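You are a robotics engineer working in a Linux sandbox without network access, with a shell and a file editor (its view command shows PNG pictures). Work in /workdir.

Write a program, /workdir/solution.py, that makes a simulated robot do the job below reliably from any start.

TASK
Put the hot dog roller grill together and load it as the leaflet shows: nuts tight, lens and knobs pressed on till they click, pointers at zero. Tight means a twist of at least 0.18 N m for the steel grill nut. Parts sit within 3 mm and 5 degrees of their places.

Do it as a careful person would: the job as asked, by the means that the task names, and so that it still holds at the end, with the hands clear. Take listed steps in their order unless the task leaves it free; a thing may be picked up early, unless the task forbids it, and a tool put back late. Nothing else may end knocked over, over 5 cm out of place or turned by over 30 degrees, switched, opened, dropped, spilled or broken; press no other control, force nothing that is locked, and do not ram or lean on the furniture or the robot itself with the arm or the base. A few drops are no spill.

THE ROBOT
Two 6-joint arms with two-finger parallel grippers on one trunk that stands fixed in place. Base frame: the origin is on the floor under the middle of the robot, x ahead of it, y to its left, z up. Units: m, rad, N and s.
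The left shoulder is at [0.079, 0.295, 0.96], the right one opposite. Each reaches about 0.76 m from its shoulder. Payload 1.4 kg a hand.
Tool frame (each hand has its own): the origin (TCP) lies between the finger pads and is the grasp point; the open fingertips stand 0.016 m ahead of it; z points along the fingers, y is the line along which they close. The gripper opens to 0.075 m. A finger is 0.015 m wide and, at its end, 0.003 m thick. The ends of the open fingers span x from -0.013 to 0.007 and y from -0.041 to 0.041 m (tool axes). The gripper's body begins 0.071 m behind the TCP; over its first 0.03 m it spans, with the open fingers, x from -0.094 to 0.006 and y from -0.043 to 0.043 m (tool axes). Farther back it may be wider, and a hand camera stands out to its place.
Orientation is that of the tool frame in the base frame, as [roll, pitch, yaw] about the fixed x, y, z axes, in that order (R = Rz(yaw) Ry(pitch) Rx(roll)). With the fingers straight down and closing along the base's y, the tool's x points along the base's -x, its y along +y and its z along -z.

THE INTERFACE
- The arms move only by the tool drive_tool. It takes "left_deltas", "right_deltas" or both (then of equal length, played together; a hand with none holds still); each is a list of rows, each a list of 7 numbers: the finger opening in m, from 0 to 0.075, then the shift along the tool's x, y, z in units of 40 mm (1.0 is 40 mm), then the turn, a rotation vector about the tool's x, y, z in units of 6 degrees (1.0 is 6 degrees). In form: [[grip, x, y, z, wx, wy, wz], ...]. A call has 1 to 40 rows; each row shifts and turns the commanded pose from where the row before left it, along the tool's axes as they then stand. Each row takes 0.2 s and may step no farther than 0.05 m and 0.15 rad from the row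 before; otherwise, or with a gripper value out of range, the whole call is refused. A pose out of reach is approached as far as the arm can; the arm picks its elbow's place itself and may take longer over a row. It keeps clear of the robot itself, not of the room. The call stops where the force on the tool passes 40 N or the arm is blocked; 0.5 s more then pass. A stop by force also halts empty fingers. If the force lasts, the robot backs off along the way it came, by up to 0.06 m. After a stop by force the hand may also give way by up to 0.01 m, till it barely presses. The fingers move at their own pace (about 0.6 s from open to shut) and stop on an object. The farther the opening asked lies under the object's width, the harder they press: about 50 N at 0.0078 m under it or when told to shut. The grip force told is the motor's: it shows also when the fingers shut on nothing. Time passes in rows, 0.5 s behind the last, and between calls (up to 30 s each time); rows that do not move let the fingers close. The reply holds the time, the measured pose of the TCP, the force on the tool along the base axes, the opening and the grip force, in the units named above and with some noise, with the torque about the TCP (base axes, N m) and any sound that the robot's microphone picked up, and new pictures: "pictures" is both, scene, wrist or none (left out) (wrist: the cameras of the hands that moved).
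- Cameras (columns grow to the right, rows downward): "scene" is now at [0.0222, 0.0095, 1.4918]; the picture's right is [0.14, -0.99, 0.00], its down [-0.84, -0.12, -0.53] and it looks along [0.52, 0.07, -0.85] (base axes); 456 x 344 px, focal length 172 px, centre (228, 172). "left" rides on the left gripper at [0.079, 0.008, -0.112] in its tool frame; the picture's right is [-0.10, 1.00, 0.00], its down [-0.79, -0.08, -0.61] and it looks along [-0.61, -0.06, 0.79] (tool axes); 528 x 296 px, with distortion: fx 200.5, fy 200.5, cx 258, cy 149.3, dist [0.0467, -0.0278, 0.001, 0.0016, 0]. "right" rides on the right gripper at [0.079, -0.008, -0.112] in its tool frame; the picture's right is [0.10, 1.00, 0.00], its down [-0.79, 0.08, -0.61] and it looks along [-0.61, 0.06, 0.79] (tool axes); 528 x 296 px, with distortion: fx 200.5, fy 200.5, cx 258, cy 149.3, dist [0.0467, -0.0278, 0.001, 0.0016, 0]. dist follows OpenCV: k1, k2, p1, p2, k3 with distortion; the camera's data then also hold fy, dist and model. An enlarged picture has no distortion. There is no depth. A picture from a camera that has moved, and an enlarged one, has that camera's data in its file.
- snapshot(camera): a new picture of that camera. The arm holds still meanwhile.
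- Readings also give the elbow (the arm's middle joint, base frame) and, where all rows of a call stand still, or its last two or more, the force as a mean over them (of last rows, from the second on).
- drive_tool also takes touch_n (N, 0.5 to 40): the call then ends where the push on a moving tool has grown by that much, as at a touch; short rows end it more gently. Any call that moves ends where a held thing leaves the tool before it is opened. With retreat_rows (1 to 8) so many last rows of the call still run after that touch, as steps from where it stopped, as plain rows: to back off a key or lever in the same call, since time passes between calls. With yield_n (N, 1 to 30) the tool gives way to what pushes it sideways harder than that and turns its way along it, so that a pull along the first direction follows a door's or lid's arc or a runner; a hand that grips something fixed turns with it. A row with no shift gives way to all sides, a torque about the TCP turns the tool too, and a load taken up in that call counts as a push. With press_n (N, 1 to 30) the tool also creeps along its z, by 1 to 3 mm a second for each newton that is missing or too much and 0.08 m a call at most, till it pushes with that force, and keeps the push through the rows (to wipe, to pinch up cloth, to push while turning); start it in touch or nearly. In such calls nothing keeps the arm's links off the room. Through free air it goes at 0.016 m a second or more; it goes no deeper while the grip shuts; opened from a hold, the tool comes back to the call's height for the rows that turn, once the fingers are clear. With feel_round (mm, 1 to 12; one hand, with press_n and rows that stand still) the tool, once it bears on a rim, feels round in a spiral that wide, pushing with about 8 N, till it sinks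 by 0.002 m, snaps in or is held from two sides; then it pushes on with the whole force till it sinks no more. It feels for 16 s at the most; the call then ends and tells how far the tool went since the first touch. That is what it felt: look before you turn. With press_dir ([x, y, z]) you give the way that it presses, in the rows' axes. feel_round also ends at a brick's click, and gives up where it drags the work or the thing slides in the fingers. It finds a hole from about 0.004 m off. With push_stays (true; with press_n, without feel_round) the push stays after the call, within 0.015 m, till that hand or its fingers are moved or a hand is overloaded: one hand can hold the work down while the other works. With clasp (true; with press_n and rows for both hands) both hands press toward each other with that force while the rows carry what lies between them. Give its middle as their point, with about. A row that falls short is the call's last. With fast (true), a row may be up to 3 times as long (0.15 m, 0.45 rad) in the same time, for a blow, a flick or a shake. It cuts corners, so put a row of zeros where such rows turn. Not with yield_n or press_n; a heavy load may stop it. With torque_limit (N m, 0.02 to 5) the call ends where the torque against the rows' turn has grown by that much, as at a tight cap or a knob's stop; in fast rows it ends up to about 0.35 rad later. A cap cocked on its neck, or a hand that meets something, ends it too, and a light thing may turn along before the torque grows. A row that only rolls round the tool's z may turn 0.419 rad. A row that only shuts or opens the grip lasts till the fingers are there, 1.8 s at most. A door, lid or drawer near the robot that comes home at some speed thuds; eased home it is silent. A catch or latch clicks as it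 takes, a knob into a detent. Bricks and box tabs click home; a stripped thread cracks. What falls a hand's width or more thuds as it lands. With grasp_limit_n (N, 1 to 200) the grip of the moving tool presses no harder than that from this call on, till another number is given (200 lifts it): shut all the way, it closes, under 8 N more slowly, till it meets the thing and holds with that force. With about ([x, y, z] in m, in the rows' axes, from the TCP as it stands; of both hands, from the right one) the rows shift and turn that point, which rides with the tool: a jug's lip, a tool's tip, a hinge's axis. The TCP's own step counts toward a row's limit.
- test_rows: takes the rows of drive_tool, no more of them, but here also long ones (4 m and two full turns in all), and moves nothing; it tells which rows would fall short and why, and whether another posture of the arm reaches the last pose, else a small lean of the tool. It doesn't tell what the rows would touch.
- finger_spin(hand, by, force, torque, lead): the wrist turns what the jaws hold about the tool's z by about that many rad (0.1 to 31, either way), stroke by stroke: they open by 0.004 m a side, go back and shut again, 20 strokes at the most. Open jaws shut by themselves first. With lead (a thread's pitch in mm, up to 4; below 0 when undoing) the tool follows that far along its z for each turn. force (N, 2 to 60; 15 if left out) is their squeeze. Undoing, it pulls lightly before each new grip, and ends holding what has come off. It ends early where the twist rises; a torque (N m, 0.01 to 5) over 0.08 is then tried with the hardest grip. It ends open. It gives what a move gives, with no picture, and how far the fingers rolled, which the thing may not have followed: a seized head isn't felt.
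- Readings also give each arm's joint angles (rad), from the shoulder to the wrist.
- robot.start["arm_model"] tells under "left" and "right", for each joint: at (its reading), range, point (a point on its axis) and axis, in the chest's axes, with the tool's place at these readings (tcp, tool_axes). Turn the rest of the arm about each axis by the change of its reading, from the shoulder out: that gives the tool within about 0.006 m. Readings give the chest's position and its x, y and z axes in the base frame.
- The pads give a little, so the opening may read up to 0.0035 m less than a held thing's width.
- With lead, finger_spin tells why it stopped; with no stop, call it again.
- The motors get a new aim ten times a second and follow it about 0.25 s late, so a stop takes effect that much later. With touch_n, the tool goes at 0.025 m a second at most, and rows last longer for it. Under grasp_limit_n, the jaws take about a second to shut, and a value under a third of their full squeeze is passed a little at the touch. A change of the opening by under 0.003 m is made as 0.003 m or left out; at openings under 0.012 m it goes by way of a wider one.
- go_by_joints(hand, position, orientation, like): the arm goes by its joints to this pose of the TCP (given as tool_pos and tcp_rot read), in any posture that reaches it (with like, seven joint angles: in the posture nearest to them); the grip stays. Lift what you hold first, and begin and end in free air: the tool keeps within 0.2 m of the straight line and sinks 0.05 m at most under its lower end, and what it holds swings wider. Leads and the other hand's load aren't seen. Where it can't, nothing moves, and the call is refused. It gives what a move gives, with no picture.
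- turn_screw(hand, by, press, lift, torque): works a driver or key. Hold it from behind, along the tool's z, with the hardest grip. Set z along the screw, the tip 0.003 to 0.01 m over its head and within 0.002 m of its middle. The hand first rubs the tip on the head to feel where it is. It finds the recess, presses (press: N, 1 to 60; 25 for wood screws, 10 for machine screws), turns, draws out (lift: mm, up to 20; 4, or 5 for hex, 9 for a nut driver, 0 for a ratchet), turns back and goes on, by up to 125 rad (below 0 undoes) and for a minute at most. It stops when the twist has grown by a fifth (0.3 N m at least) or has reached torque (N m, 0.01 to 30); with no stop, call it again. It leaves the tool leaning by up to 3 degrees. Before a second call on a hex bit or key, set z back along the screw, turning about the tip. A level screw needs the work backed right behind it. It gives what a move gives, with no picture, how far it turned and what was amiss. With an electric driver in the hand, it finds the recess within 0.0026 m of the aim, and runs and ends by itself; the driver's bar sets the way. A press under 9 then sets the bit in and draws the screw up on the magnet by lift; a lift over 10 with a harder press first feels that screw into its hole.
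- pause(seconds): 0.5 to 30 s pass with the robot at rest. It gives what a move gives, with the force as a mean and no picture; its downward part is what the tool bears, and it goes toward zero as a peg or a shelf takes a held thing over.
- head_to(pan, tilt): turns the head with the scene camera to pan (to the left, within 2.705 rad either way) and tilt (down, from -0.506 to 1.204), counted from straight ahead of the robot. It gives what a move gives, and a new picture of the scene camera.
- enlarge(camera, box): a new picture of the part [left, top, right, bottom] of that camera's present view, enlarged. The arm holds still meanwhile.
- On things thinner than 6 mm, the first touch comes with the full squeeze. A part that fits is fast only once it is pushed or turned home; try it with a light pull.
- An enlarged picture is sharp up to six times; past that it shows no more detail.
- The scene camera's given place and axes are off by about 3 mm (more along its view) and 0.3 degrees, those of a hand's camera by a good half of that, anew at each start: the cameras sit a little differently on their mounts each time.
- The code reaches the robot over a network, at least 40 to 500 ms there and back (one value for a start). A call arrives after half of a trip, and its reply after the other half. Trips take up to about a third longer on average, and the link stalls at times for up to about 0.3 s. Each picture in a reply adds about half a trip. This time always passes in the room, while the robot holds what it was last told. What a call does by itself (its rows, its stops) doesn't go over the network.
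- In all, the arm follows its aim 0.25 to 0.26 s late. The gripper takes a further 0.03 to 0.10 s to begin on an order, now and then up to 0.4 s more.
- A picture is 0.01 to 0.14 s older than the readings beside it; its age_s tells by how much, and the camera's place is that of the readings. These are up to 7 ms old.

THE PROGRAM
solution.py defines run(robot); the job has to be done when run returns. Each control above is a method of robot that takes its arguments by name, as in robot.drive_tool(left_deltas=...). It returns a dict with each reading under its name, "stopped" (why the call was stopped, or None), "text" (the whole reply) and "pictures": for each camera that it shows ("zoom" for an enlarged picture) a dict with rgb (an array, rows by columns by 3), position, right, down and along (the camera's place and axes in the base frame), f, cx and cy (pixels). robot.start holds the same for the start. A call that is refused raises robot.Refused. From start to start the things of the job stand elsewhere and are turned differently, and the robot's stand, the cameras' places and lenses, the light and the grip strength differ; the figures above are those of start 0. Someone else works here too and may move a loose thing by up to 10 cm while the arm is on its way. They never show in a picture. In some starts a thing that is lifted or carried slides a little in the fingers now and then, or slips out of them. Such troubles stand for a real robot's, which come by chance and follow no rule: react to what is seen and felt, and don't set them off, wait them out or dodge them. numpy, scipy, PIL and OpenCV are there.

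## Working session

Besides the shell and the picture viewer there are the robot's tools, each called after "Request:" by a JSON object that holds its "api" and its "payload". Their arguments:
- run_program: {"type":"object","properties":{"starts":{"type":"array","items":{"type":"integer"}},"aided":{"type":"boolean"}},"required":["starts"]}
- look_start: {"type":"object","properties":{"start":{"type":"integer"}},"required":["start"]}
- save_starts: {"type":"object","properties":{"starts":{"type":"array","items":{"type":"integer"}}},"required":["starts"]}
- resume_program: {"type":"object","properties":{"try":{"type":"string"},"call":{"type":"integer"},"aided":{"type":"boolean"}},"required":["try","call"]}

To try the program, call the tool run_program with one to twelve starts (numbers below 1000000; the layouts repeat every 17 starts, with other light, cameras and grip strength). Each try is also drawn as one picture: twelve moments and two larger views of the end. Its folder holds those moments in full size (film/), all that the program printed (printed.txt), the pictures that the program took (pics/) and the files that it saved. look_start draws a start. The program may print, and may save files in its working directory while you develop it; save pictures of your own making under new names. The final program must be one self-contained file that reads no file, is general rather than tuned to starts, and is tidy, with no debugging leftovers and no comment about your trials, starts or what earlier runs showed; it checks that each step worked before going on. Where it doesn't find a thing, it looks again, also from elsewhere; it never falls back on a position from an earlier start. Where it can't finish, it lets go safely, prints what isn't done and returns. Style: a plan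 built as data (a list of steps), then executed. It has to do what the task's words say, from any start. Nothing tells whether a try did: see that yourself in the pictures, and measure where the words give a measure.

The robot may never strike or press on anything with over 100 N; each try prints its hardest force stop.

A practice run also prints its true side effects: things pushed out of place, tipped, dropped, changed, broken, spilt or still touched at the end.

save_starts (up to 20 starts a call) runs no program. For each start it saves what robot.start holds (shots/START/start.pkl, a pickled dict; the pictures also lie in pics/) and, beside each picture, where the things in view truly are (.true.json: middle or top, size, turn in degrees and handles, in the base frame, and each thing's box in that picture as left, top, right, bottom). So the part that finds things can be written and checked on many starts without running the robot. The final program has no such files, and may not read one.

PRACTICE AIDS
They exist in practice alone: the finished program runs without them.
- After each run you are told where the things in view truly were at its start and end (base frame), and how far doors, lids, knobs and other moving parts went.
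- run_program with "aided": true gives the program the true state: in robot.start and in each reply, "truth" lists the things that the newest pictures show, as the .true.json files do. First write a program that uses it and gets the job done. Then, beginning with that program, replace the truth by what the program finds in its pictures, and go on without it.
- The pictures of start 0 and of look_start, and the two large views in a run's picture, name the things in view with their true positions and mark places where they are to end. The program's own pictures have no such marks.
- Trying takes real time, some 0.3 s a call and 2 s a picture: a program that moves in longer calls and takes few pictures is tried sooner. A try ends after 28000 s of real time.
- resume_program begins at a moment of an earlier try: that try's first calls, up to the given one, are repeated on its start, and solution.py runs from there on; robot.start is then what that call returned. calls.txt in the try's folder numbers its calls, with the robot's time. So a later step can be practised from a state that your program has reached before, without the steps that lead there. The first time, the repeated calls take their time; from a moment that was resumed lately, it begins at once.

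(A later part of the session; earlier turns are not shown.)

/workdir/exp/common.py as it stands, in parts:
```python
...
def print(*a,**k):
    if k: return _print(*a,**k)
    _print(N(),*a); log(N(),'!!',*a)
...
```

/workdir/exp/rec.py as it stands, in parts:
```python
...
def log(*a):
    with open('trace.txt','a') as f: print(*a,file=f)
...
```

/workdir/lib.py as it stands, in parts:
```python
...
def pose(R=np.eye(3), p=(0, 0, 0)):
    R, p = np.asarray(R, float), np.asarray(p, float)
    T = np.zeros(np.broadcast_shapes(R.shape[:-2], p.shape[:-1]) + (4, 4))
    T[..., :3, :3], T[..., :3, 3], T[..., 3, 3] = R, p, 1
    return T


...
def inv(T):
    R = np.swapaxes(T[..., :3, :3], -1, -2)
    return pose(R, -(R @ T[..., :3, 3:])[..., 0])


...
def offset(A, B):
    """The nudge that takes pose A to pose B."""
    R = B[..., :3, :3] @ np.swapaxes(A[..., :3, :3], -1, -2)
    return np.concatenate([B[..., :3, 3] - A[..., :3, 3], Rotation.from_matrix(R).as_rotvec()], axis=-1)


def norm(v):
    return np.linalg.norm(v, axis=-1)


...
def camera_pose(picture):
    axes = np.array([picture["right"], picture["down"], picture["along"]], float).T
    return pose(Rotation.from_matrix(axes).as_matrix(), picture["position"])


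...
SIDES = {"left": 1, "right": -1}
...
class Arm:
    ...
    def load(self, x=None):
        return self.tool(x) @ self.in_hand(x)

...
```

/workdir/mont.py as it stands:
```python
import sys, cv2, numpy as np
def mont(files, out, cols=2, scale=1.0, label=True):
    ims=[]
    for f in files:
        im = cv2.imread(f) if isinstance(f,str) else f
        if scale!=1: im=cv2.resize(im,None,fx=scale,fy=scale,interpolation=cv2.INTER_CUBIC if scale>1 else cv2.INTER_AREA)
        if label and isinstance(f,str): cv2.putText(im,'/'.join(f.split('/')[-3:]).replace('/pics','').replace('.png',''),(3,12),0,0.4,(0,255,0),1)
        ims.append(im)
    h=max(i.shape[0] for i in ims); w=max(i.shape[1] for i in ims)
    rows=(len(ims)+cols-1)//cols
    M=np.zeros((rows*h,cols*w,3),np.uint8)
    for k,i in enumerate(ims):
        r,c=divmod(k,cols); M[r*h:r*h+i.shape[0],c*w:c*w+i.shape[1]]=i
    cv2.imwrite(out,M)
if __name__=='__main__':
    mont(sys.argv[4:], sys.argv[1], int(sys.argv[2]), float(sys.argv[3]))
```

```bash
cd /workdir && sed -n 56,95p runs/021_start37/trace.txt | cut -c1-220; grep -n "STEP right axle" runs/021_start37/trace.txt; ls runs/021_start37 | grep -E "_00(7|8)[0-9]"
```

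```text
#56 SEE r grill ok share 0.69 n 483 off [-0.4 -0.1 -0.1 0.1 0.1 -0.1] sd [0.11 0.13 0.12 0.07 0.04 0.04] tool [0.2 0.2 0.1 -0.0 -0.1 0.0] 0.5s
#57 OVER share 0.62 n 634 off [0.6 -0.1 -0.2 -0.0 -0.2 0.0]
#57 SEE r pan ok share 0.73 n 90 off [0.2 1.7 0.2 0.1 -0.3 -0.1] sd [0.45 0.25 0.51 0.33 0.23 0.26] tool [0.0 0.0 0.0 0.0 -0.0 -0.0] 0.0s
#58   mv r way [0 -2 1] miss [-0.0 -1.1 0.9 -0.2 -0.2 0.1] lead [1 1 -3] F [-0.6 -1.4 -1.8] M [-0.10 0.10 0.02] w 2.4
#59   mv r way [-0 -1 1] miss [-0.1 -0.8 0.7 -0.1 -0.0 0.0] lead [1 -0 -3] F [0.6 0.2 -1.0] M [-0.06 0.07 -0.01] w 2.4
#60   mv r way [-0 -1 1] miss [-0.1 -0.9 0.8 -0.1 -0.1 0.1] lead [1 -1 -2] F [0.2 0.4 -1.4] M [-0.06 0.10 -0.01] w 2.4
#61   mv r way [-0 -1 1] miss [0.1 -0.7 1.0 -0.1 -0.1 0.1] lead [0 -1 -1] F [0.4 0.6 -2.1] M [-0.04 0.05 -0.02] w 2.4
#62   mv r way [0 -1 -9] miss [1.0 -0.3 -1.1 -0.2 -0.2 -0.0] lead [0 -1 -1] F [-0.2 -0.3 -1.5] M [-0.10 0.12 0.00] w 2.4 push [0.0 0.0 0.0]
#63   mv r way [1 -0 -7] miss [1.1 -0.1 -1.5 -0.0 -0.3 0.0] lead [0 -1 -1] F [-0.7 0.2 -1.0] M [-0.04 0.11 -0.03] w 2.4 push [-0.0 -0.0 -0.0]
#64   mv r way [1 -0 -7] miss [-0.3 -0.5 -2.1 -0.1 -0.0 0.0] lead [0 -1 -1] F [-0.4 0.0 -1.4] M [-0.09 0.19 0.03] w 2.4 push [-0.0 -0.0 -0.0]
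#65   mv r way [-0 -0 -7] miss [0.4 -0.4 -1.4 -0.1 -0.1 0.0] lead [0 -1 -1] F [-0.2 0.3 -1.2] M [-0.07 0.12 0.01] w 2.4 push [-0.0 -0.0 -0.0]
#66   mv r way [0 -0 -7] miss [0.5 -0.1 -1.5 -0.1 -0.1 -0.1] lead [0 -1 -1] F [2.5 1.2 -1.5] M [-0.15 0.11 -0.04] w 2.4 push [-0.0 -0.0 -0.0]
#67   mv r way [0 -0 -7] miss [0.1 0.2 -1.6 -0.1 -0.0 -0.2] lead [0 -1 -1] F [-2.3 -1.0 -2.0] M [-0.01 0.10 -0.05] w 2.4 push [-0.0 -0.0 -0.0]
#68   mv r way [0 0 -7] miss [-0.5 -0.1 -2.6 -0.2 0.1 -0.1] lead [0 -1 -1] F [0.4 -0.2 -0.9] M [-0.08 0.10 0.02] w 2.4 push [-0.0 -0.0 -0.0]
#69   mv r way [-0 -0 -3] miss [-0.4 -0.1 -2.8 -0.2 0.1 -0.1] lead [0 -1 -1] F [0.5 0.0 -1.5] M [-0.04 0.12 0.02] w 2.4 push [-0.0 -0.0 -0.0]
#70   mv r way [-0 -0 -3] miss [-0.1 0.1 -1.5 -0.1 -0.0 -0.2] lead [0 -1 -1] F [0.4 0.6 1.6] M [-0.09 0.13 -0.01] w 2.4 push [-0.0 -0.0 -1.2]
#71   mv r way [-0 0 -2] miss [0.6 -0.3 -1.0 -0.1 -0.0 -0.3] lead [0 -1 -1] F [-2.1 0.3 2.2] M [-0.02 0.11 0.04] w 2.4 push [-0.0 -0.0 -2.4]
#71 << lower True [25.7 0.6 46.0] yaw -89.7
#73  jaws r 22.0 -> 22.5 f 0 moved [0.6 0.1 -0.4 0.0 -0.0 0.0] F [0.1 1.3 -0.7]
#74   mv r way [-0 -0 35] miss [1.5 0.5 4.8 0.2 -0.7 0.0] lead [0 0 0] F [-1.2 0.0 -0.4] M [0.02 -0.01 -0.01] w 22.5
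#74 >> centre drip pan
#75  swing r q [-57 -17 114 80 90 -1] miss [-2.4 2.1 0.3 -0.2 0.3 -0.6] t 151
#76 OVER share 0.66 n 877 off [0.6 0.1 -0.3 0.1 -0.2 0.0]
#76 << check drip pan share 0.87 n 121 off [-1.0 -2.7 -0.0 0.1 -0.9 -0.2] sd [0.54 0.20 0.62 0.37 0.18 0.27] [25.5 -2.7 45.0] yaw -90.2
#76 >> take_hold drip pan right
#77  swing r q [23 58 47 60 61 -61] miss [0.4 3.3 -2.0 0.2 -0.2 0.7] t 159
#78 SEE r pan ok share 0.95 n 130 off [1.1 1.0 -1.6 0.3 0.3 -0.3] sd [0.11 0.98 0.36 0.19 0.34 0.12] tool [0.0 0.2 1.2 0.0 -0.1 0.0] 0.0s
#79   mv r way [1 6 -28] miss [-1.7 2.0 -5.7 0.3 0.6 0.3] lead [0 0 0] F [1.3 -0.3 -0.1] M [-0.01 0.02 0.03] w 22.5
#80   mv r way [-2 2 -26] miss [-0.2 0.6 -1.1 -0.1 0.3 0.0] lead [-1 1 -4] F [0.8 0.1 0.7] M [-0.01 0.02 -0.03] w 22.5
#81  jaws r 0.0 -> 6.3 f 50 moved [-5.3 0.0 -0.6 -0.1 1.3 -0.2] F [-1.7 -1.0 1.7]
#82  jaws r 22.0 -> 22.2 f 0 moved [4.9 2.7 0.1 0.5 -0.8 0.3] F [1.1 0.1 0.6]
#83   mv r way [0 -2 2] miss [0.4 -2.0 1.7 -0.4 -0.2 -0.3] lead [-1 1 -4] F [0.0 0.8 -0.3] M [0.00 0.00 0.01] w 22.2
#84   mv r way [0 -2 2] miss [-0.1 -0.8 1.1 -0.3 -0.1 -0.3] lead [-1 -0 -3] F [2.9 1.1 0.5] M [-0.02 0.04 -0.05] w 22.2
#85  jaws r 0.0 -> 6.3 f 50 moved [-4.5 -0.9 -0.7 -0.1 1.3 -0.5] F [1.0 0.7 0.7]
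#86  jaws r 22.0 -> 22.2 f 0 moved [2.8 0.1 0.6 0.0 -1.0 0.1] F [2.1 0.7 1.6]
#86 !! drip pan: the fingers missed the drip pan
#86 >> recover {'keep_hold': True}
#88  jaws r 22.2 -> 22.2 f 0 moved [0.1 0.1 0.3 -0.0 0.0 0.1] F [-0.2 -0.2 -0.3]
#89   mv r way [0 0 35] miss [1.6 0.4 5.4 0.2 -0.4 0.1] lead [0 0 0] F [0.3 1.1 -0.6] M [0.00 -0.02 0.04] w 22.2
#90 OVER share 0.67 n 605 off [1.0 0.0 -0.5 0.0 -0.3 0.1]
507:#495 == STEP right axle cover t 1078 cpu 97
chk_0076.pkl
o_0076_check0.jpg
o_0078_pan.jpg
```

```bash
cd /workdir && cat src/c_kit.py
```

```text
# ---------------------------------------------------------------- the kit (mm; x away from the user, y to the left)

BED_X, DECK_Z, WALL_Z, AXLE_Z = 26.5, 45, 85, 76
SLOT_XS = BED_X + 30 * np.arange(-2, 3)
STUD_Y, STUD_Z, PIN_X = 112, 111, 55
SHAFT_X, SHAFT_Y, SHAFT_Z, LAMP_Z = -87.5, 55, 57, 54
BRACKET_X, BRACKET_Z = -59.5, 75
COVER_HEIGHT = 12


def grill_shape():
    s = Shape()
    r = 4
    x, y, heights = 107.5 - r, 132 - r, (6 + r, DECK_Z - r)
    s.solid([(i * (x + a * r), j * (y + b * r), z + k * c * r)
             for i in SIGNS for j in SIGNS for z, k in zip(heights, (-1, 1))
             for a, b, c in ((1, 0, 0), (0, 1, 0), (0, 0, 1), (.7, .7, 0), (.7, 0, .7), (0, .7, .7))])
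    for i, z in itertools.product(SIGNS, heights):
        s.outline((i * x, -y, z), (i * x, y, z), r).outline((-x, i * y, z), (x, i * y, z), r)
    for i, j in itertools.product(SIGNS, SIGNS):
        s.outline((i * x, j * y, heights[0]), (i * x, j * y, heights[1]), r)
    lamp = (SHAFT_X, 0, DECK_Z), (SHAFT_X, 0, LAMP_Z)
    s.rod(*lamp, 5).ring(lamp[0], 5).ring(lamp[1], 5)
    for j in SIGNS:
        a, b = BED_X + j * 67, BED_X + j * 71
        s.box((a, b), (-85, 85), (DECK_Z, 50), False)
        s.line((a, -85, 50), (b, -85, 50), (b, 85, 50), (a, 85, 50), (a, -85, 50))
        a, b = BED_X - 76, BED_X + 76
        s.box((a, b), (j * 104.1, j * 132), (DECK_Z, WALL_Z - 0.3))
        s.box((a, b), (j * 90, j * 104.1), (DECK_Z, 72), False)
        s.line((a, j * 90, 72), (a, j * 90, DECK_Z), (b, j * 90, DECK_Z), (b, j * 90, 72))
        for k in range(-3, 3):
            p, q = max(BED_X + 30 * k + 4.6, a), min(BED_X + 30 * k + 25.4, b)
            tooth = [(p, 72), (p, 80), (p + 3, WALL_Z), (q - 3, WALL_Z), (q, 80), (q, 72)]
            face = [(u, j * 90, w) for u, w in tooth]
            s.prism(face, (0, j * 14, 0), False).line(*face, *[(q + 9.2, j * 90, 72)] * (k < 2))
            for u, w in tooth[2:4]:
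                s.line((u, j * 90, w), (u, j * 104, w))
        for u, top in ((BED_X, STUD_Z), (BED_X - PIN_X, 95), (BED_X + PIN_X, 95)):
            s.rod((u, j * STUD_Y, WALL_Z), (u, j * STUD_Y, top - 1), 3).ring((u, j * STUD_Y, top), 2)
        foot, neck, top = ((SHAFT_X, j * SHAFT_Y, z) for z in (DECK_Z, SHAFT_Z - 1, SHAFT_Z))
        s.rod(foot, neck, 4).ring(neck, 4).ring(top, 3)
        s.box((BRACKET_X - 6.7, BRACKET_X + 6.7), (j * 80.2, j * 95.8), (DECK_Z, BRACKET_Z - 0.2))
        s.line(*[(BRACKET_X + u, j * v, BRACKET_Z - 0.2) for u, v in ((-2.7, 80), (-2.7, 91), (2.7, 91), (2.7, 80))])
    return s


def pan_shape():
    s = Shape().box((-82, 82), (-61, 61), (0, 2), False)
    for j in SIGNS:
        s.box((-83, 83), (j * 63.5, j * 64.8), (3.8, 15.2), False)
        s.box((j * 84.5, j * 85.8), (-62, 62), (3.8, 15.2), False)
        for r, z, up, out in ((0.8, 15.2, EZ, 0), (3.8, 3.8, -EZ, j)):
            s.outline((-80, j * (65 - r), z), (80, j * (65 - r), z), r, up + out * EY)
            s.outline((j * (86 - r), -59, z), (j * (86 - r), 59, z), r, up + out * EX)
    return s


def roller_shape():
    s = Shape().rod((-87.3, 0, 0), (87.3, 0, 0), 10.9)
    for j in SIGNS:
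        s.rod((j * 88.3, 0, 0), (j * 102, 0, 0), 3.95)
        for x, radius in ((87.3, 10.9), (88.3, 9.9), (102, 3.95), (103, 2.95)):
            s.ring((j * x, 0, 0), radius, EX)
    return s


def cover_shape():
    s = Shape().box((-76, 76), (-20, 20), (0, COVER_HEIGHT))
    for x in (-PIN_X, 0, PIN_X):
        s.ring((x, 0, COVER_HEIGHT), 3.5)
    return s


def nut_shape():
    s = Shape().outline((0, 0, 6.2), (0, 0, 16.8), 14.6).drum((0, 0, 6.2), (0, 0, 18), 14.3, 14)
    s.rod((0, 0, 0), (0, 0, 6.2), 8.3)
    for z, radius in ((0, 8.3), (6.2, 14.6), (18, 14), (18, 3.25)):
        s.ring((0, 0, z), radius)
    return s


def lens_shape():
    s = Shape().rod((0, 0, 0), (0, 0, 9), 10.65).ring((0, 0, 0), 10.65).ball((0, 0, 9), 10.65, EZ)
    return s.drum((0, 0, 9), (0, 0, 15), 10.3, 8.5).drum((0, 0, 15), (0, 0, 19), 8.5, 3)


def knob_shape():
    s = Shape().rod((0, 0, 0.8), (0, 0, 10.5), 14.8).rod((0, 0, 10.5), (0, 0, 19.85), 14.4)
    s.drum((0, 0, 19.85), (0, 0, 22), 14.4, 12.4)
    for z, radius in ((0.8, 14.8), (19.85, 14.4), (22, 12.4)):
        s.ring((0, 0, z), radius)
    return s


def guard_shape():
    return Shape().box((-90, 90), (-2, 2), (0, 66)).box((-90, 90), (-2.9, 2.9), (66, 76))


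def wiener_shape():
    s = Shape().rod((-65, 0, 0), (65, 0, 0), 9.8)
    for j in SIGNS:
        s.ball((j * 65, 0, 0), 9.8, j * EX).drum((j * 65, 0, 0), (j * 73, 0, 0), 9.5, 5)
    return s


def leaflet_shape():
    """The leaflet on its plinth, and the wall behind it."""
    s = Shape().line((0, -210, 76), (0, 210, 76), (153, 210, 335), (153, -210, 335), (0, -210, 76))
    s.prism([(0, -210, 76), (153, -210, 335), (190, -210, 335), (190, -210, 76)], (0, 420, 0), False)
    return s.box((0, 190), (-189, 189), (0, 76), False).box((190, 240), (-900, 900), (0, 600), False)


def neighbours_shape():
    """The room left to whatever stands beside the work, in the leaflet's frame."""
    return Shape().box((-370, 190), (520, 900), (0, 110), False).box((-370, 190), (-900, -510), (0, 170), False)


def rack_shape():
    """The piece of the rack under one roller, in the roller's frame."""
    s = Shape().box((-89, 89), (-25, 25), (-20, -14), False)
    for j in SIGNS:
        s.box((j * 89, j * 104), (-25, 25), (-20, 1), False)
    return s


def tray_shape():
    """The piece of the tray under one wiener, in the wiener's frame."""
    return Shape().box((-85, 85), (-25, 25), (-16, -10), False)


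def holder_shape():
    return Shape().box((-56, 56), (-19, 19), (-4, 18), False)


# ---------------------------------------------------------------- the hand (mm, in the tool frame)

TIP_Z = 16
FINGER_CUTS = [(TIP_Z, -6.5, 3.0), (5, -15, 4.6), (-5, -23, 6.2), (-20, -37, 11), (-40, -58, 19), (-56, -94, 23),
               (-72, -94, 25)]  # height, back edge, thickness


def hand_shape(opening):
    s, half = Shape(), opening / MM / 2
    for j, piece in itertools.product(SIGNS, zip(FINGER_CUTS, FINGER_CUTS[1:])):
        s.solid([(x, j * (half + y), z) for z, back, thick in piece for x in (back, 7) for y in (0, thick)])
    return s.box((-94, 7), (-43, 43), (-88, -68), False).drum((-43.7, 0, -88), (-43.7, 0, -200), 30)


def finger_outlines(opening):
    """The outlines of the fingers as the hand's camera sees them."""
    s, half = Shape(), opening / MM / 2
    outer = [(7, 17.3, -35), (7, 10.85, -20), (7, 5.9, -5), (7, 4.5, 5), (7, 2.5, TIP_Z)]
    inner = [(7, 0, TIP_Z), (-4.6, 0, TIP_Z), (-11.8, 0, 8), (-18.4, 0, 0), (-24.6, 0, -10), (-35.1, 0, -25)]
    for j in SIGNS:
        s.line(*[(x, j * (half + y), z) for x, y, z in outer + inner])
    return s


def finger_points(opening):
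    """Points all over the lower part of the fingers."""
    heights, backs, thicks = np.array(FINGER_CUTS[::-1], float).T
    z, u, v, j = grid((16, 13, 10, 7, 3, -1, -6, -12, -19, -27, -36), np.linspace(0, 1, 5), (0, 1), SIGNS)
    x = 7 + u * (np.interp(z, heights, backs) - 7)
    return np.c_[x, j * (opening / MM / 2 + v * np.interp(z, heights, thicks)), z] * MM


def body_points(opening):
    """Points on the rest of the hand: the roots of the fingers, the body, the camera and the wrist."""
    root = opening / MM / 2 + 22
    parts = [grid(np.linspace(-70, 7, 6), np.linspace(-root, root, 5), [-48]),
             grid(np.linspace(-94, 7, 7), np.linspace(-1, 1, 7) * max(45, root), (-66, -100)),
             grid((20, 40, 60), (-15, 15), [-105]), grid((70, 94), (-22, 0, 22), (-99, -128)),
             grid((-78, -44, -10), (-34, 0, 34), (-130, -165, -200))]
    return np.concatenate([np.c_[tuple(p)] for p in parts]) * MM
```

```bash
cd /workdir && sed -n 507,560p runs/021_start37/trace.txt | cut -c1-200; grep -h "<< check drip" runs/021_start3*/trace.txt | cut -c1-200
```

```text
#495 == STEP right axle cover t 1078 cpu 97
#495 >> relay axle cover left->right cost 10.7 to [-177.4 93.9 180.0] yaw -90.4
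#495 >> pick axle cover left cost 6.9 hold [-44 0 20] tilt 45 lean 0 [202.4 382.9 0.3] yaw 166.8
#495 >> take_hold axle cover left
#496  swing l q [-7 72 39 21 81 -9] miss [0.5 -0.2 1.9 -0.2 -0.2 -0.4] t 1085
#497 SEE l cover ok share 0.81 n 168 off [11.9 1.9 8.6 0.2 -1.1 -0.3] sd [0.28 0.13 0.23 0.20 0.17 0.11] tool [-4.2 -0.7 -7.6 -0.2 1.1 0.1] 0.4s
#498   mv l way [11 3 -16] miss [-3.0 0.6 -5.0 -0.3 0.9 -0.2] lead [0 0 0] F [-4.0 0.2 0.2] M [0.02 -0.08 -0.02] w 72.0
#499   mv l way [-3 1 -25] miss [1.5 0.1 3.2 -0.1 -0.4 -0.2] lead [-2 0 -3] F [1.1 0.6 -0.2] M [0.03 0.06 -0.01] w 72.0
#500   mv l way [1 0 3] miss [0.2 -0.1 -0.1 0.4 -0.2 0.1] lead [-1 0 -1] F [-3.8 -1.1 0.2] M [0.00 -0.01 0.01] w 72.0
#501  jaws l 0.0 -> 0.0 f 38 moved [2.0 0.3 1.7 0.1 -0.5 -0.0] F [-3.9 0.1 1.0]
#501 !! right axle cover: the fingers missed the axle cover
#501 >> recover {'keep_hold': True}
#503  jaws l 0.0 -> 0.0 f 39 moved [-0.0 0.2 0.6 0.0 -0.0 0.1] F [1.1 -0.5 -0.1]
#504   mv l way [0 0 35] miss [11.3 1.6 21.8 0.4 -2.4 0.1] lead [0 0 0] F [-14.5 -1.6 2.1] M [-0.01 0.01 0.02] w 0.0
#505 OVER share 0.65 n 539 off [1.1 -0.2 -0.7 -0.0 -0.2 -0.0]
#505 >> find_again axle cover [209.1 383.9 0.3] yaw 166.6
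#506  swing l q [-57 -17 114 80 90 0] miss [-3.4 -3.0 -2.2 -0.5 0.4 0.4] t 1103
#507 << sight axle cover [202.6 383.0 0.3] yaw 166.7
#507 >> relay axle cover left->right cost 10.8 to [-177.4 93.9 180.0] yaw -90.4
#507 >> pick axle cover left cost 7.1 hold [-44 0 20] tilt 45 lean 0 [202.6 383.0 0.3] yaw 166.7
#507 >> take_hold axle cover left
#508  swing l q [-7 72 39 20 81 -9] miss [1.8 -1.4 3.0 -0.1 -0.3 -0.4] t 1112
#509 SEE l cover FAIL share 0.31 n 193 off [7.8 3.7 5.1 0.3 -0.6 -0.5] sd [1.22 0.38 0.72 0.24 0.26 0.15] tool [0.0 0.0 0.0 0.0 0.0 0.0] 0.4s
#509 !! right axle cover: the axle cover isn't where it was
#509 >> recover {'keep_hold': False}
#511  jaws l 72.0 -> 71.7 f 0 moved [0.1 0.4 0.3 0.1 -0.1 0.1] F [-1.5 0.3 -1.3]
#512   mv l way [-0 -0 35] miss [0.8 -0.5 -4.1 0.0 0.1 -0.0] lead [0 0 0] F [-3.8 0.5 -0.5] M [0.02 -0.02 -0.01] w 71.7
#513 OVER share 0.66 n 544 off [1.0 -0.1 -0.6 -0.0 -0.3 -0.0]
#513 >> find_again axle cover [202.6 383.0 0.3] yaw 166.7
#514  swing l q [-57 -17 115 80 90 -0] miss [-1.6 -0.4 0.5 0.1 0.1 0.3] t 1124
#515 << sight axle cover [203.3 382.9 0.2] yaw 166.9
#515 >> relay axle cover left->right cost 11.0 to [-177.4 93.9 180.0] yaw -90.4
#515 >> pick axle cover left cost 7.4 hold [-44 0 20] tilt 45 lean 0 [203.3 382.9 0.2] yaw 166.9
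#515 >> take_hold axle cover left
#516  swing l q [-7 73 37 21 81 -9] miss [-1.3 -2.1 0.0 -0.2 0.6 -0.5] t 1133
#517 SEE l cover FAIL share 0.10 n 207 off [1.7 6.9 0.1 0.2 -0.0 -0.8] sd [1.17 0.35 0.63 0.39 0.27 0.24] tool [0.0 0.0 0.0 0.0 0.0 0.0] 0.4s
#517 !! right axle cover: the axle cover isn't where it was
#517 >> recover {'keep_hold': True}
#519  jaws l 72.0 -> 71.7 f 0 moved [-3.1 -0.8 -6.0 -0.1 0.7 -0.1] F [0.7 -0.1 -0.5]
#520   mv l way [-0 -0 35] miss [1.0 -0.5 -4.2 -0.1 0.2 -0.1] lead [0 0 0] F [-4.5 0.0 -0.8] M [0.00 -0.04 -0.01] w 71.7
#521 OVER share 0.66 n 542 off [1.1 -0.2 -0.7 -0.0 -0.3 -0.0]
#521 >> find_again axle cover [203.3 382.9 0.2] yaw 166.9
#522  swing l q [-57 -17 114 80 90 0] miss [-2.8 -0.2 0.4 0.0 0.2 0.4] t 1145
#523 << sight axle cover [202.5 383.0 0.3] yaw 166.7
#523 >> relay axle cover left->right cost 10.8 to [-177.4 93.9 180.0] yaw -90.4
#523 >> pick axle cover left cost 7.0 hold [-44 0 20] tilt 45 lean 0 [202.5 383.0 0.3] yaw 166.7
#523 >> take_hold axle cover left
#524  swing l q [-7 72 38 20 81 -9] miss [0.1 -0.9 3.4 -0.0 0.0 -0.4] t 1154
#525 SEE l cover FAIL share 0.32 n 193 off [8.0 4.4 5.0 0.3 -0.5 -0.5] sd [1.33 0.39 0.71 0.25 0.24 0.13] tool [0.0 0.0 0.0 0.0 0.0 0.0] 0.4s
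#525 !! right axle cover: the axle cover isn't where it was
#525 >> recover {'keep_hold': False}
#527  jaws l 72.0 -> 71.7 f 0 moved [-0.0 0.1 -0.1 0.0 0.1 0.0] F [0.4 0.2 1.0]
#528   mv l way [-0 -0 35] miss [-1.9 -0.3 -2.9 -0.1 0.6 -0.1] lead [0 0 0] F [-4.4 -0.6 0.1] M [0.02 -0.03 0.00] w 71.7
#529 OVER share 0.65 n 541 off [1.1 -0.1 -0.7 -0.0 -0.3 -0.0]
#93 << check drip pan share 0.74 n 125 off [-0.7 1.7 0.2 -0.0 -0.3 -0.1] sd [0.54 0.19 0.61 0.41 0.22 0.29] [25.8 1.7 45.2] yaw -90.1
#152 << check drip pan share 0.78 n 125 off [0.3 -0.8 0.2 0.6 -0.4 -0.1] sd [0.45 0.38 0.62 0.34 0.35 0.32] [26.2 -0.8 45.2] yaw 89.9
#76 << check drip pan share 0.87 n 121 off [-1.0 -2.7 -0.0 0.1 -0.9 -0.2] sd [0.54 0.20 0.62 0.37 0.18 0.27] [25.5 -2.7 45.0] yaw -90.2
#74 << check drip pan share 0.91 n 120 off [-1.4 0.9 -0.8 0.1 1.1 0.1] sd [0.52 0.19 0.60 0.38 0.18 0.27] [25.1 0.9 44.2] yaw -89.9
```

```bash
cd /workdir && python3 mont.py v/a.png 2 0.8 runs/021_start37/o_0497_cover.jpg runs/021_start37/o_0509_cover.jpg runs/021_start37/o_0517_cover.jpg runs/021_start34/o_0093_check0.jpg
```

```text
(no output)
```

View /workdir/v/a.png

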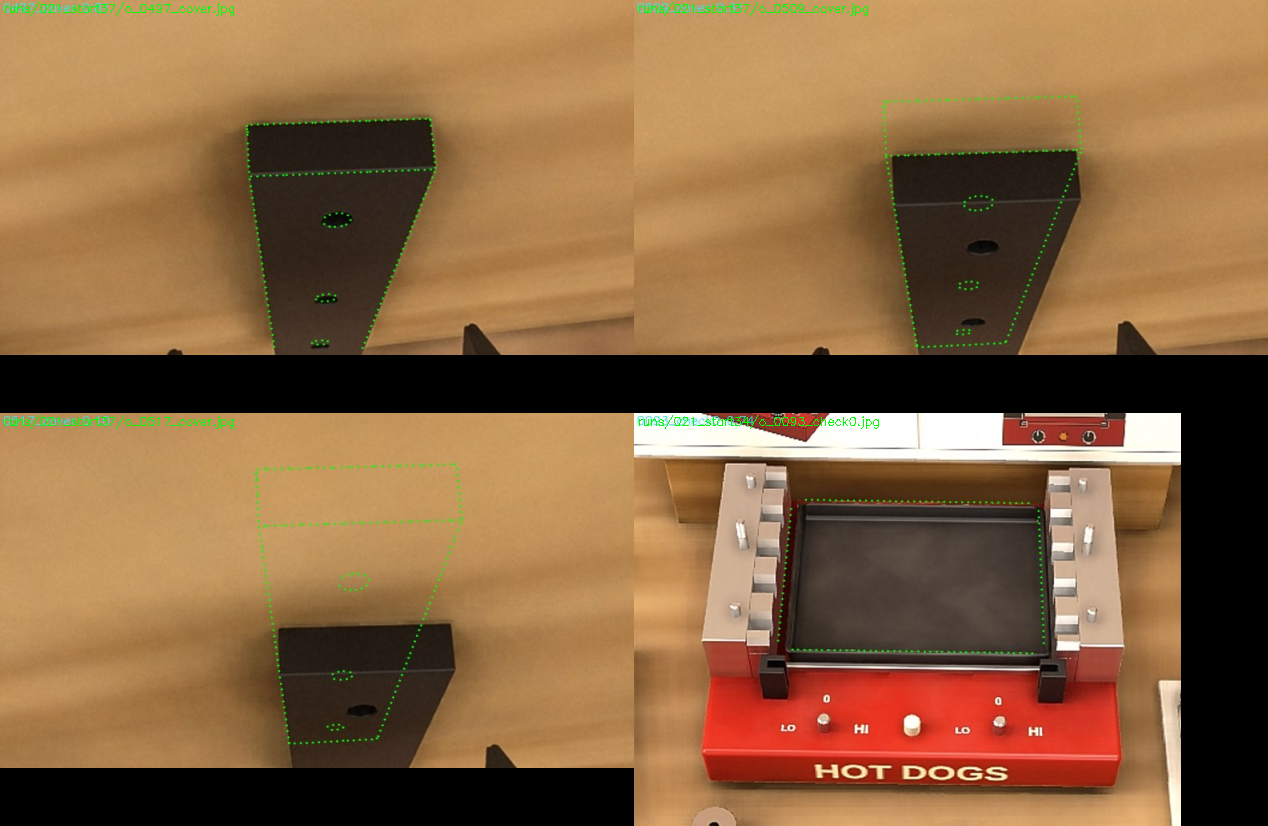

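```bash
cd /workdir && cat src/e_kinematics.py | sed -n 1,60p; cat > t1.py <<'EOF'
import pickle,numpy as np
np.set_printoptions(precision=1,suppress=True,linewidth=200)
f=open('runs/021_start37/log.pkl','rb')
while True:
    try: n,name,k,d=pickle.load(f)
    except EOFError: break
    if 495<=n<=526 and 'left_joint angles' in d:
        print(n,name,f"{d['t']:.1f}",np.degrees(d['left_joint angles']),np.array(d['left_tool_pos'])*1e3,np.degrees(d['left_tcp_rot']),d['left_contact_force'],[ (p.get('age_s'),np.round(np.array(p['position'])*1e3,1)) for p in d['pictures'].values()])
EOF
python3 t1.py
```

```text
# ---------------------------------------------------------------- kinematics of the arms

SIDES = {"left": 1, "right": -1}
SHOULDER = np.array([0.06, 0.3, 0.96])
HUB, UPPER_ARM, FOREARM, WRIST, PALM, ASIDE, ELBOW_ZERO = 0.02, 0.264, 0.2523, 0.074, 0.1664, 0.0437, 0.2404
JOINT_MIN = np.array([-1.5, -1.535, 0.035, -1.535, 0.035, -2.059])
JOINT_MAX = np.array([1.9, 2.059, 3.054, 1.535, 3.106, 2.059])
JOINT_STIFFNESS = np.array([80, 80, 80, 10, 10, 10.0])
PARKED = np.array([-1.0, -0.3, 2.0, 1.4, 1.57, 0])
RAISED = np.array([-0.6, -0.5, 1.3, 0.6, 1.57, 0])
READY = np.array([0, 0.0, 1.75, 0.95, 1.57, 0])
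CHEST = Shape().box((-90, 90), (-385, 385), (860, 895), False)
FINGERS_DOWN = turn(EY, np.pi)


def shoulder(side):
    return SHOULDER * (1, SIDES[side], 1)


def links(side, q):
    """The poses of the elbow, the wrist and the tool."""
    s, q = SIDES[side], np.moveaxis(np.asarray(q, float), -1, 0)
    elbow = at(*shoulder(side)) @ turn(EZ, -s * q[0]) @ at(x=HUB) @ turn(EY, q[1]) @ at(z=UPPER_ARM)
    wrist = elbow @ turn(EY, q[2] - ELBOW_ZERO) @ at(z=FOREARM) @ turn(EY, q[3] + ELBOW_ZERO)
    tool = wrist @ at(z=WRIST) @ turn(EX, s * (np.pi / 2 - q[4])) @ turn(EZ, -s * q[5]) @ at(ASIDE, 0, PALM)
    return elbow, wrist, tool


def forward(side, q):
    return links(side, q)[2]


def inverse(side, T, least_bend=0.11):
    """The joint angles for a pose of the tool, and how far (m) it lies inside the arm's range."""
    s, R = SIDES[side], T[..., :3, :3]
    w = T[..., :3, 3] - R @ (ASIDE, 0, PALM) - shoulder(side)
    swing = np.arctan2(w[..., 1], w[..., 0])
    local = turn(EZ, -swing) @ pose(R)
    pitch = np.arctan2(local[..., 0, 2], local[..., 2, 2]) % (2 * np.pi)
    lean = -np.arcsin(np.clip(local[..., 1, 2], -1, 1))
    roll = heading(turn(EX, -lean) @ turn(EY, -pitch) @ local)
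    out, up = norm(w[..., :2]) - HUB - WRIST * np.sin(pitch), w[..., 2] - WRIST * np.cos(pitch)
    span = np.hypot(out, up)
    bend = np.arccos(np.clip((span ** 2 - UPPER_ARM ** 2 - FOREARM ** 2) / (2 * UPPER_ARM * FOREARM), -1, 1))
    bend = np.maximum(bend, least_bend)
    upper = np.arctan2(out, up) - np.arctan2(FOREARM * np.sin(bend), UPPER_ARM + FOREARM * np.cos(bend))
    q = np.stack([-s * swing, upper, bend + ELBOW_ZERO, pitch - upper - bend - ELBOW_ZERO, np.pi / 2 - s * lean,
                  -s * roll], axis=-1)
    to_limits = np.minimum(q - JOINT_MIN, JOINT_MAX - q).min(axis=-1)
    return q, np.minimum(UPPER_ARM + FOREARM - span, 0.1 * to_limits)


def jacobian(side, q):
    return offset(forward(side, q), forward(side, q + 1e-6 * np.eye(6))).T / 1e-6


def pinch(point, yaw, tilt, depth):
    """Poses of the tool with its fingers level on both sides of a point and their lowest corner depth below it.

    The fingers point down and, by tilt, toward yaw; the camera is on the other side. In mm and degrees.
496 drive_tool 1085.4 [-6.7 72.1  0.  38.3 21.  80.8 -8.8] [730.2 358.6 821.2] [179.   49.2 173.3] [-4.2, 0.0, -0.4] []
498 drive_tool 1087.6 [-6.8 77.1  0.  32.  20.1 80.5 -9.1] [743.7 360.8 810.4] [178.2  51.4 172.3] [-4.0, 0.2, 0.2] []
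499 drive_tool 1089.1 [-6.9 79.4  0.  33.1 18.1 80.4 -9.2] [739.6 361.8 781.5] [178.7  50.1 172.8] [1.1, 0.6, -0.2] []
500 drive_tool 1090.3 [-7.1 79.5  0.  32.3 18.6 79.8 -9.2] [740.7 362.  784.6] [179.3  50.3 172.9] [-3.8, -1.1, 0.2] []
501 drive_tool 1091.7 [-7.1 79.7  0.  31.7 18.5 79.7 -9.2] [742.5 362.  786.4] [179.1  50.8 172.7] [-3.9, 0.1, 1.0] []
502 drive_tool 1093.5 [-7.  80.6  0.  30.2 18.4 79.8 -9.2] [746.  361.4 786.9] [178.9  51.5 172.4] [-0.7, -0.2, 0.6] []
503 drive_tool 1094.5 [-7.1 80.6  0.  30.3 18.3 79.8 -9.2] [745.9 361.8 787.4] [178.9  51.5 172.5] [1.1, -0.5, -0.1] []
504 drive_tool 1096.4 [-6.9 76.8  0.  33.6 21.2 79.7 -9.1] [735.  358.3 799.4] [179.9  49.1 173.1] [-14.5, -1.6, 2.1] []
506 drive_tool 1103.1 [-56.9 -16.6   0.  113.6  80.   89.9   0. ] [ 149.5  436.8 1000.4] [-179.9    3.  -123.1] [0.2, 0.5, 0.7] []
508 drive_tool 1111.8 [-6.8 72.   0.  38.3 20.8 80.5 -9. ] [730.6 359.8 822.4] [179.   49.5 173.1] [-3.1, -0.7, 0.2] []
510 drive_tool 1114.4 [-6.9 72.2  0.  37.5 21.3 80.5 -9. ] [731.7 360.7 824.8] [179.   49.7 173.1] [-3.8, -0.3, 0.4] []
511 drive_tool 1115.5 [-6.9 72.2  0.  37.5 21.3 80.5 -9. ] [731.8 360.6 825.1] [178.9  49.7 173.1] [-1.5, 0.3, -1.3] []
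512 drive_tool 1117.4 [-6.9 70.4  0.  32.3 28.2 80.6 -9. ] [730.9 360.3 864.2] [178.9  49.8 173.1] [-3.8, 0.5, -0.5] []
514 drive_tool 1123.8 [-57.  -16.9   0.  114.5  79.9  89.8   0.1] [147.7 434.2 997.7] [-179.8    2.4 -123. ] [0.0, 0.2, 0.8] []
516 drive_tool 1132.6 [-6.8 72.7  0.  36.8 20.9 80.9 -8.8] [734.3 360.2 825.1] [178.7  50.1 173.2] [-3.6, -0.8, -0.3] []
518 drive_tool 1135.5 [-6.8 73.4  0.  35.4 21.6 81.1 -8.8] [736.1 360.5 825.4] [178.5  50.2 173.1] [4.4, 0.8, -0.6] []
519 drive_tool 1136.6 [-6.8 73.4  0.  36.3 21.4 81.  -8.8] [733.1 360.9 819.2] [178.8  49.5 173.3] [0.7, -0.1, -0.5] []
520 drive_tool 1138.3 [-6.7 71.2  0.  31.9 27.7 81.  -8.8] [732.1 359.7 858.5] [178.7  49.7 173.2] [-4.5, 0.0, -0.8] []
522 drive_tool 1144.7 [-56.7 -16.9   0.  114.5  79.9  89.8   0.2] [148.9 434.  997.8] [-179.8    2.5 -123.1] [0.7, -0.5, -0.1] []
524 drive_tool 1153.5 [-6.8 72.3  0.  38.  20.6 80.7 -8.9] [732.  359.2 821.8] [179.   49.7 173.2] [-4.5, -0.8, -0.2] []
526 drive_tool 1156.1 [-6.8 72.9  0.  36.1 21.7 80.7 -8.9] [734.2 360.2 825.6] [178.9  50.  173.1] [0.6, 0.9, -0.2] []
```

```bash
cd /workdir && cat > t1.py <<'EOF'
import pickle,sys,glob,numpy as np
sys.path.insert(0,'.')
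from lib import *
np.set_printoptions(precision=1,suppress=True,linewidth=200)
U=np.array([1e3]*3+[57.3]*3)
for run in sorted(glob.glob('runs/02[01]_start*')):
    f=open(run+'/log.pkl','rb'); last=None; mount={}; out=[]
    while True:
        try: n,name,k,d=pickle.load(f)
        except EOFError: break
        rd=lambda r,s:pose(Rotation.from_euler("xyz", r[s + "_tcp_rot"]).as_matrix(), r[s + "_tool_pos"])
        if name=='start':
            for s in SIDES: mount[s]=inv(rd(d,s))@camera_pose(d['pictures'][s])
        if 'left_joint angles' in d: last=d
        if name=='enlarge' and k['camera'] in SIDES:
            s=k['camera']; T=camera_pose(d['pictures']['zoom'])@inv(mount[s]); o=offset(rd(last,s),T)*U
            out.append((n,o,np.degrees(last[s+'_joint angles'][3]),d['pictures']['zoom'].get('age_s'),sorted(d)))
    m=np.array([norm(o[1][:3]) for o in out]); print(run,len(m),np.percentile(m,[50,90,97,100]))
    for o in out:
        if norm(o[1][:3])>2: print('   ',*o[:4])
print(out[0][4])
EOF
python3 t1.py
```

```text
runs/020_start20 115 [0.8 1.5 2.4 4.8]
    99 [-1.2 -0.5 -1.6  0.   0.2 -0.1] 54.488286316941284 0.05
    229 [-2.6 -0.8 -4.  -0.1  0.6  0.1] 42.226989501141674 0.035
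    239 [-0.6 -2.2  1.3 -0.1 -0.1 -0.3] 92.47538813411488 0.039
    258 [-3.6 -0.7 -3.  -0.1  0.8  0. ] 38.78924273035673 0.044
    282 [-0.3  2.2  1.7  0.4 -0.1  0.3] 79.58383774367135 0.035
    574 [-1.1  1.7 -0.9 -0.1  0.   0.1] 66.69228735322783 0.041
runs/020_start22 158 [1.1 1.6 2.  2.4]
    51 [ 1.   1.9 -1.   0.   0.   0. ] 118.88874248964584 0.03
    115 [-1.6 -1.4  0.2 -0.1 -0.  -0.2] 52.081863577391836 0.041
    116 [-1.6 -1.4  0.3 -0.1 -0.  -0.2] 52.081863577391836 0.014
    140 [-1.  -1.8 -0.1 -0.   0.1 -0.2] 39.07572162792215 0.025
    535 [-0.1 -2.4  0.4  0.   0.  -0.2] 90.41274007164391 0.016
runs/020_start25 116 [0.7 1.7 2.  2.3]
    36 [-1.  -1.7  0.6  0.1 -0.  -0.1] 64.91611818832227 0.02
    55 [-1.2 -1.7 -0.5  0.1  0.1  0.1] 66.80687891225398 0.018
    175 [-0.4 -2.1  0.1 -0.1 -0.1 -0.2] 63.42642792098213 0.046
    637 [-1.4 -1.3 -1.2  0.1  0.1  0. ] 49.2743703812508 0.025
    721 [-1.5 -1.4 -0.1  0.1  0.1  0.1] 63.71290681854755 0.029
runs/020_start29 114 [0.6 1.4 1.7 1.9]
runs/021_start34 112 [0.9 1.7 1.9 2.1]
    603 [-1.1 -1.5 -1.  -0.1 -0.  -0. ] 58.61358244188321 0.024
runs/021_start36 170 [0.5 0.9 1.1 1.6]
runs/021_start37 114 [ 0.6  1.4  3.6 16. ]
    22 [ 0.2 -1.8 -1.  -0.2 -0.  -0.1] 78.49521793292278 0.04
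    29 [-0.2 -1.4 -1.9 -0.   0.2 -0.2] 46.12310250803127 0.05
    317 [-1.2 -0.6 -2.3 -0.1  0.4  0. ] 47.498201216345244 0.022
    441 [ 1.4  1.4 -0.7 -0.2 -0.1  0.2] 48.586821027093805 0.051
    497 [-1.4  0.4 -2.5 -0.1  0.3  0.1] 38.27358071473899 0.046
    509 [-2.1  0.5 -3.7 -0.2  0.5  0.1] 38.27358071473899 0.039
    517 [-2.7  0.5 -3.  -0.1  0.7  0.2] 36.78389044739885 0.032
    533 [ -7.6   0.1 -14.1  -0.3   2.    0.2] 37.70062291960817 0.057
    557 [ -7.6   1.8 -12.2  -0.3   2.1   0.2] 36.72659466788577 0.049
runs/021_start38 111 [0.8 1.8 1.9 2.9]
    506 [ 2.  -0.9  0.1  0.1 -0.1 -0.1] 74.19803446944161 0.017
    683 [ 2.  -1.5 -1.5  0.1  0.3 -0.1] 65.48907598345309 0.036
['2.01 times; it has an f, cx and cy of its own', 'pictures', 'stopped', 'text']
```

```bash
cd /workdir && cat > t1.py <<'EOF'
import pickle,sys,glob,numpy as np
sys.path.insert(0,'.')
from lib import *
np.set_printoptions(precision=2,suppress=True,linewidth=200)
U=np.array([1e3]*3+[57.3]*3)
for run in sorted(glob.glob('runs/02[01]_start*')):
    f=open(run+'/log.pkl','rb'); last=None; mount={}; out={s:[] for s in SIDES}
    while True:
        try: n,name,k,d=pickle.load(f)
        except EOFError: break
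        rd=lambda r,s:pose(Rotation.from_euler("xyz", r[s + "_tcp_rot"]).as_matrix(), r[s + "_tool_pos"])
        if name=='start':
            for s in SIDES: mount[s]=inv(rd(d,s))@camera_pose(d['pictures'][s])
        if 'left_joint angles' in d: last=d
        if name=='enlarge' and k['camera'] in SIDES:
            s=k['camera']; T=camera_pose(d['pictures']['zoom'])@inv(mount[s]); o=offset(np.eye(4),inv(rd(last,s))@T)*U
            out[s].append(o); pic=d['pictures']['zoom']
    for s in SIDES:
        if out[s]:
            o=np.array(out[s]); m=np.median(o,0); print(run[-2:],s,len(o),'median',m,'mad',1.48*np.median(abs(o-m),0))
print(pic)
EOF
python3 t1.py
```

```text
20 left 54 median [-0.25  0.05 -0.32  0.02  0.02 -0.04] mad [0.32 0.37 0.33 0.04 0.05 0.06]
20 right 61 median [-0.49  0.4  -0.12 -0.02  0.   -0.04] mad [0.6  0.49 0.32 0.05 0.05 0.05]
22 left 17 median [ 0.26 -0.33  0.29  0.1   0.07  0.09] mad [0.38 0.29 0.2  0.09 0.06 0.04]
22 right 141 median [ 0.73  0.49 -0.   -0.04  0.03  0.03] mad [0.67 0.66 0.28 0.05 0.08 0.05]
25 left 65 median [ 0.11  0.04  0.37 -0.01  0.   -0.04] mad [0.29 0.41 0.31 0.03 0.07 0.05]
25 right 51 median [ 0.44  0.67 -0.25 -0.06 -0.05 -0.04] mad [0.61 0.9  0.44 0.06 0.05 0.03]
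29 left 91 median [ 0.26  0.3   0.14  0.04 -0.03 -0.03] mad [0.29 0.29 0.28 0.06 0.05 0.05]
29 right 23 median [ 0.31  0.31 -0.66 -0.08 -0.1   0.03] mad [0.48 0.53 0.35 0.04 0.09 0.03]
34 left 63 median [-0.14  0.17  0.03 -0.09  0.    0.04] mad [0.4  0.34 0.31 0.07 0.06 0.05]
34 right 49 median [-0.54  0.3  -0.45 -0.06  0.01 -0.05] mad [0.44 0.85 0.42 0.04 0.08 0.06]
36 left 170 median [-0.32 -0.04 -0.05  0.01 -0.08  0.03] mad [0.21 0.37 0.21 0.05 0.04 0.05]
37 left 73 median [-0.02  0.39 -0.02 -0.05 -0.05 -0.11] mad [0.31 0.25 0.32 0.06 0.1  0.04]
37 right 41 median [ 0.17 -0.    0.26  0.04  0.02 -0.01] mad [0.38 0.36 0.38 0.05 0.07 0.05]
38 left 55 median [-0.09 -0.1  -0.25  0.   -0.02 -0.05] mad [0.24 0.53 0.4  0.08 0.1  0.06]
38 right 56 median [ 0.02 -0.54  0.62 -0.   -0.02 -0.  ] mad [0.34 0.9  0.32 0.05 0.06 0.07]
{'position': array([ 0.56, -0.17,  0.91]), 'right': array([-0.97, -0.15, -0.21]), 'down': array([-0.25,  0.34,  0.9 ]), 'along': array([-0.06,  0.93, -0.37]), 'f': 310.2, 'cx': 253.4, 'cy': 228.6, 'age_s': 0.034}
```

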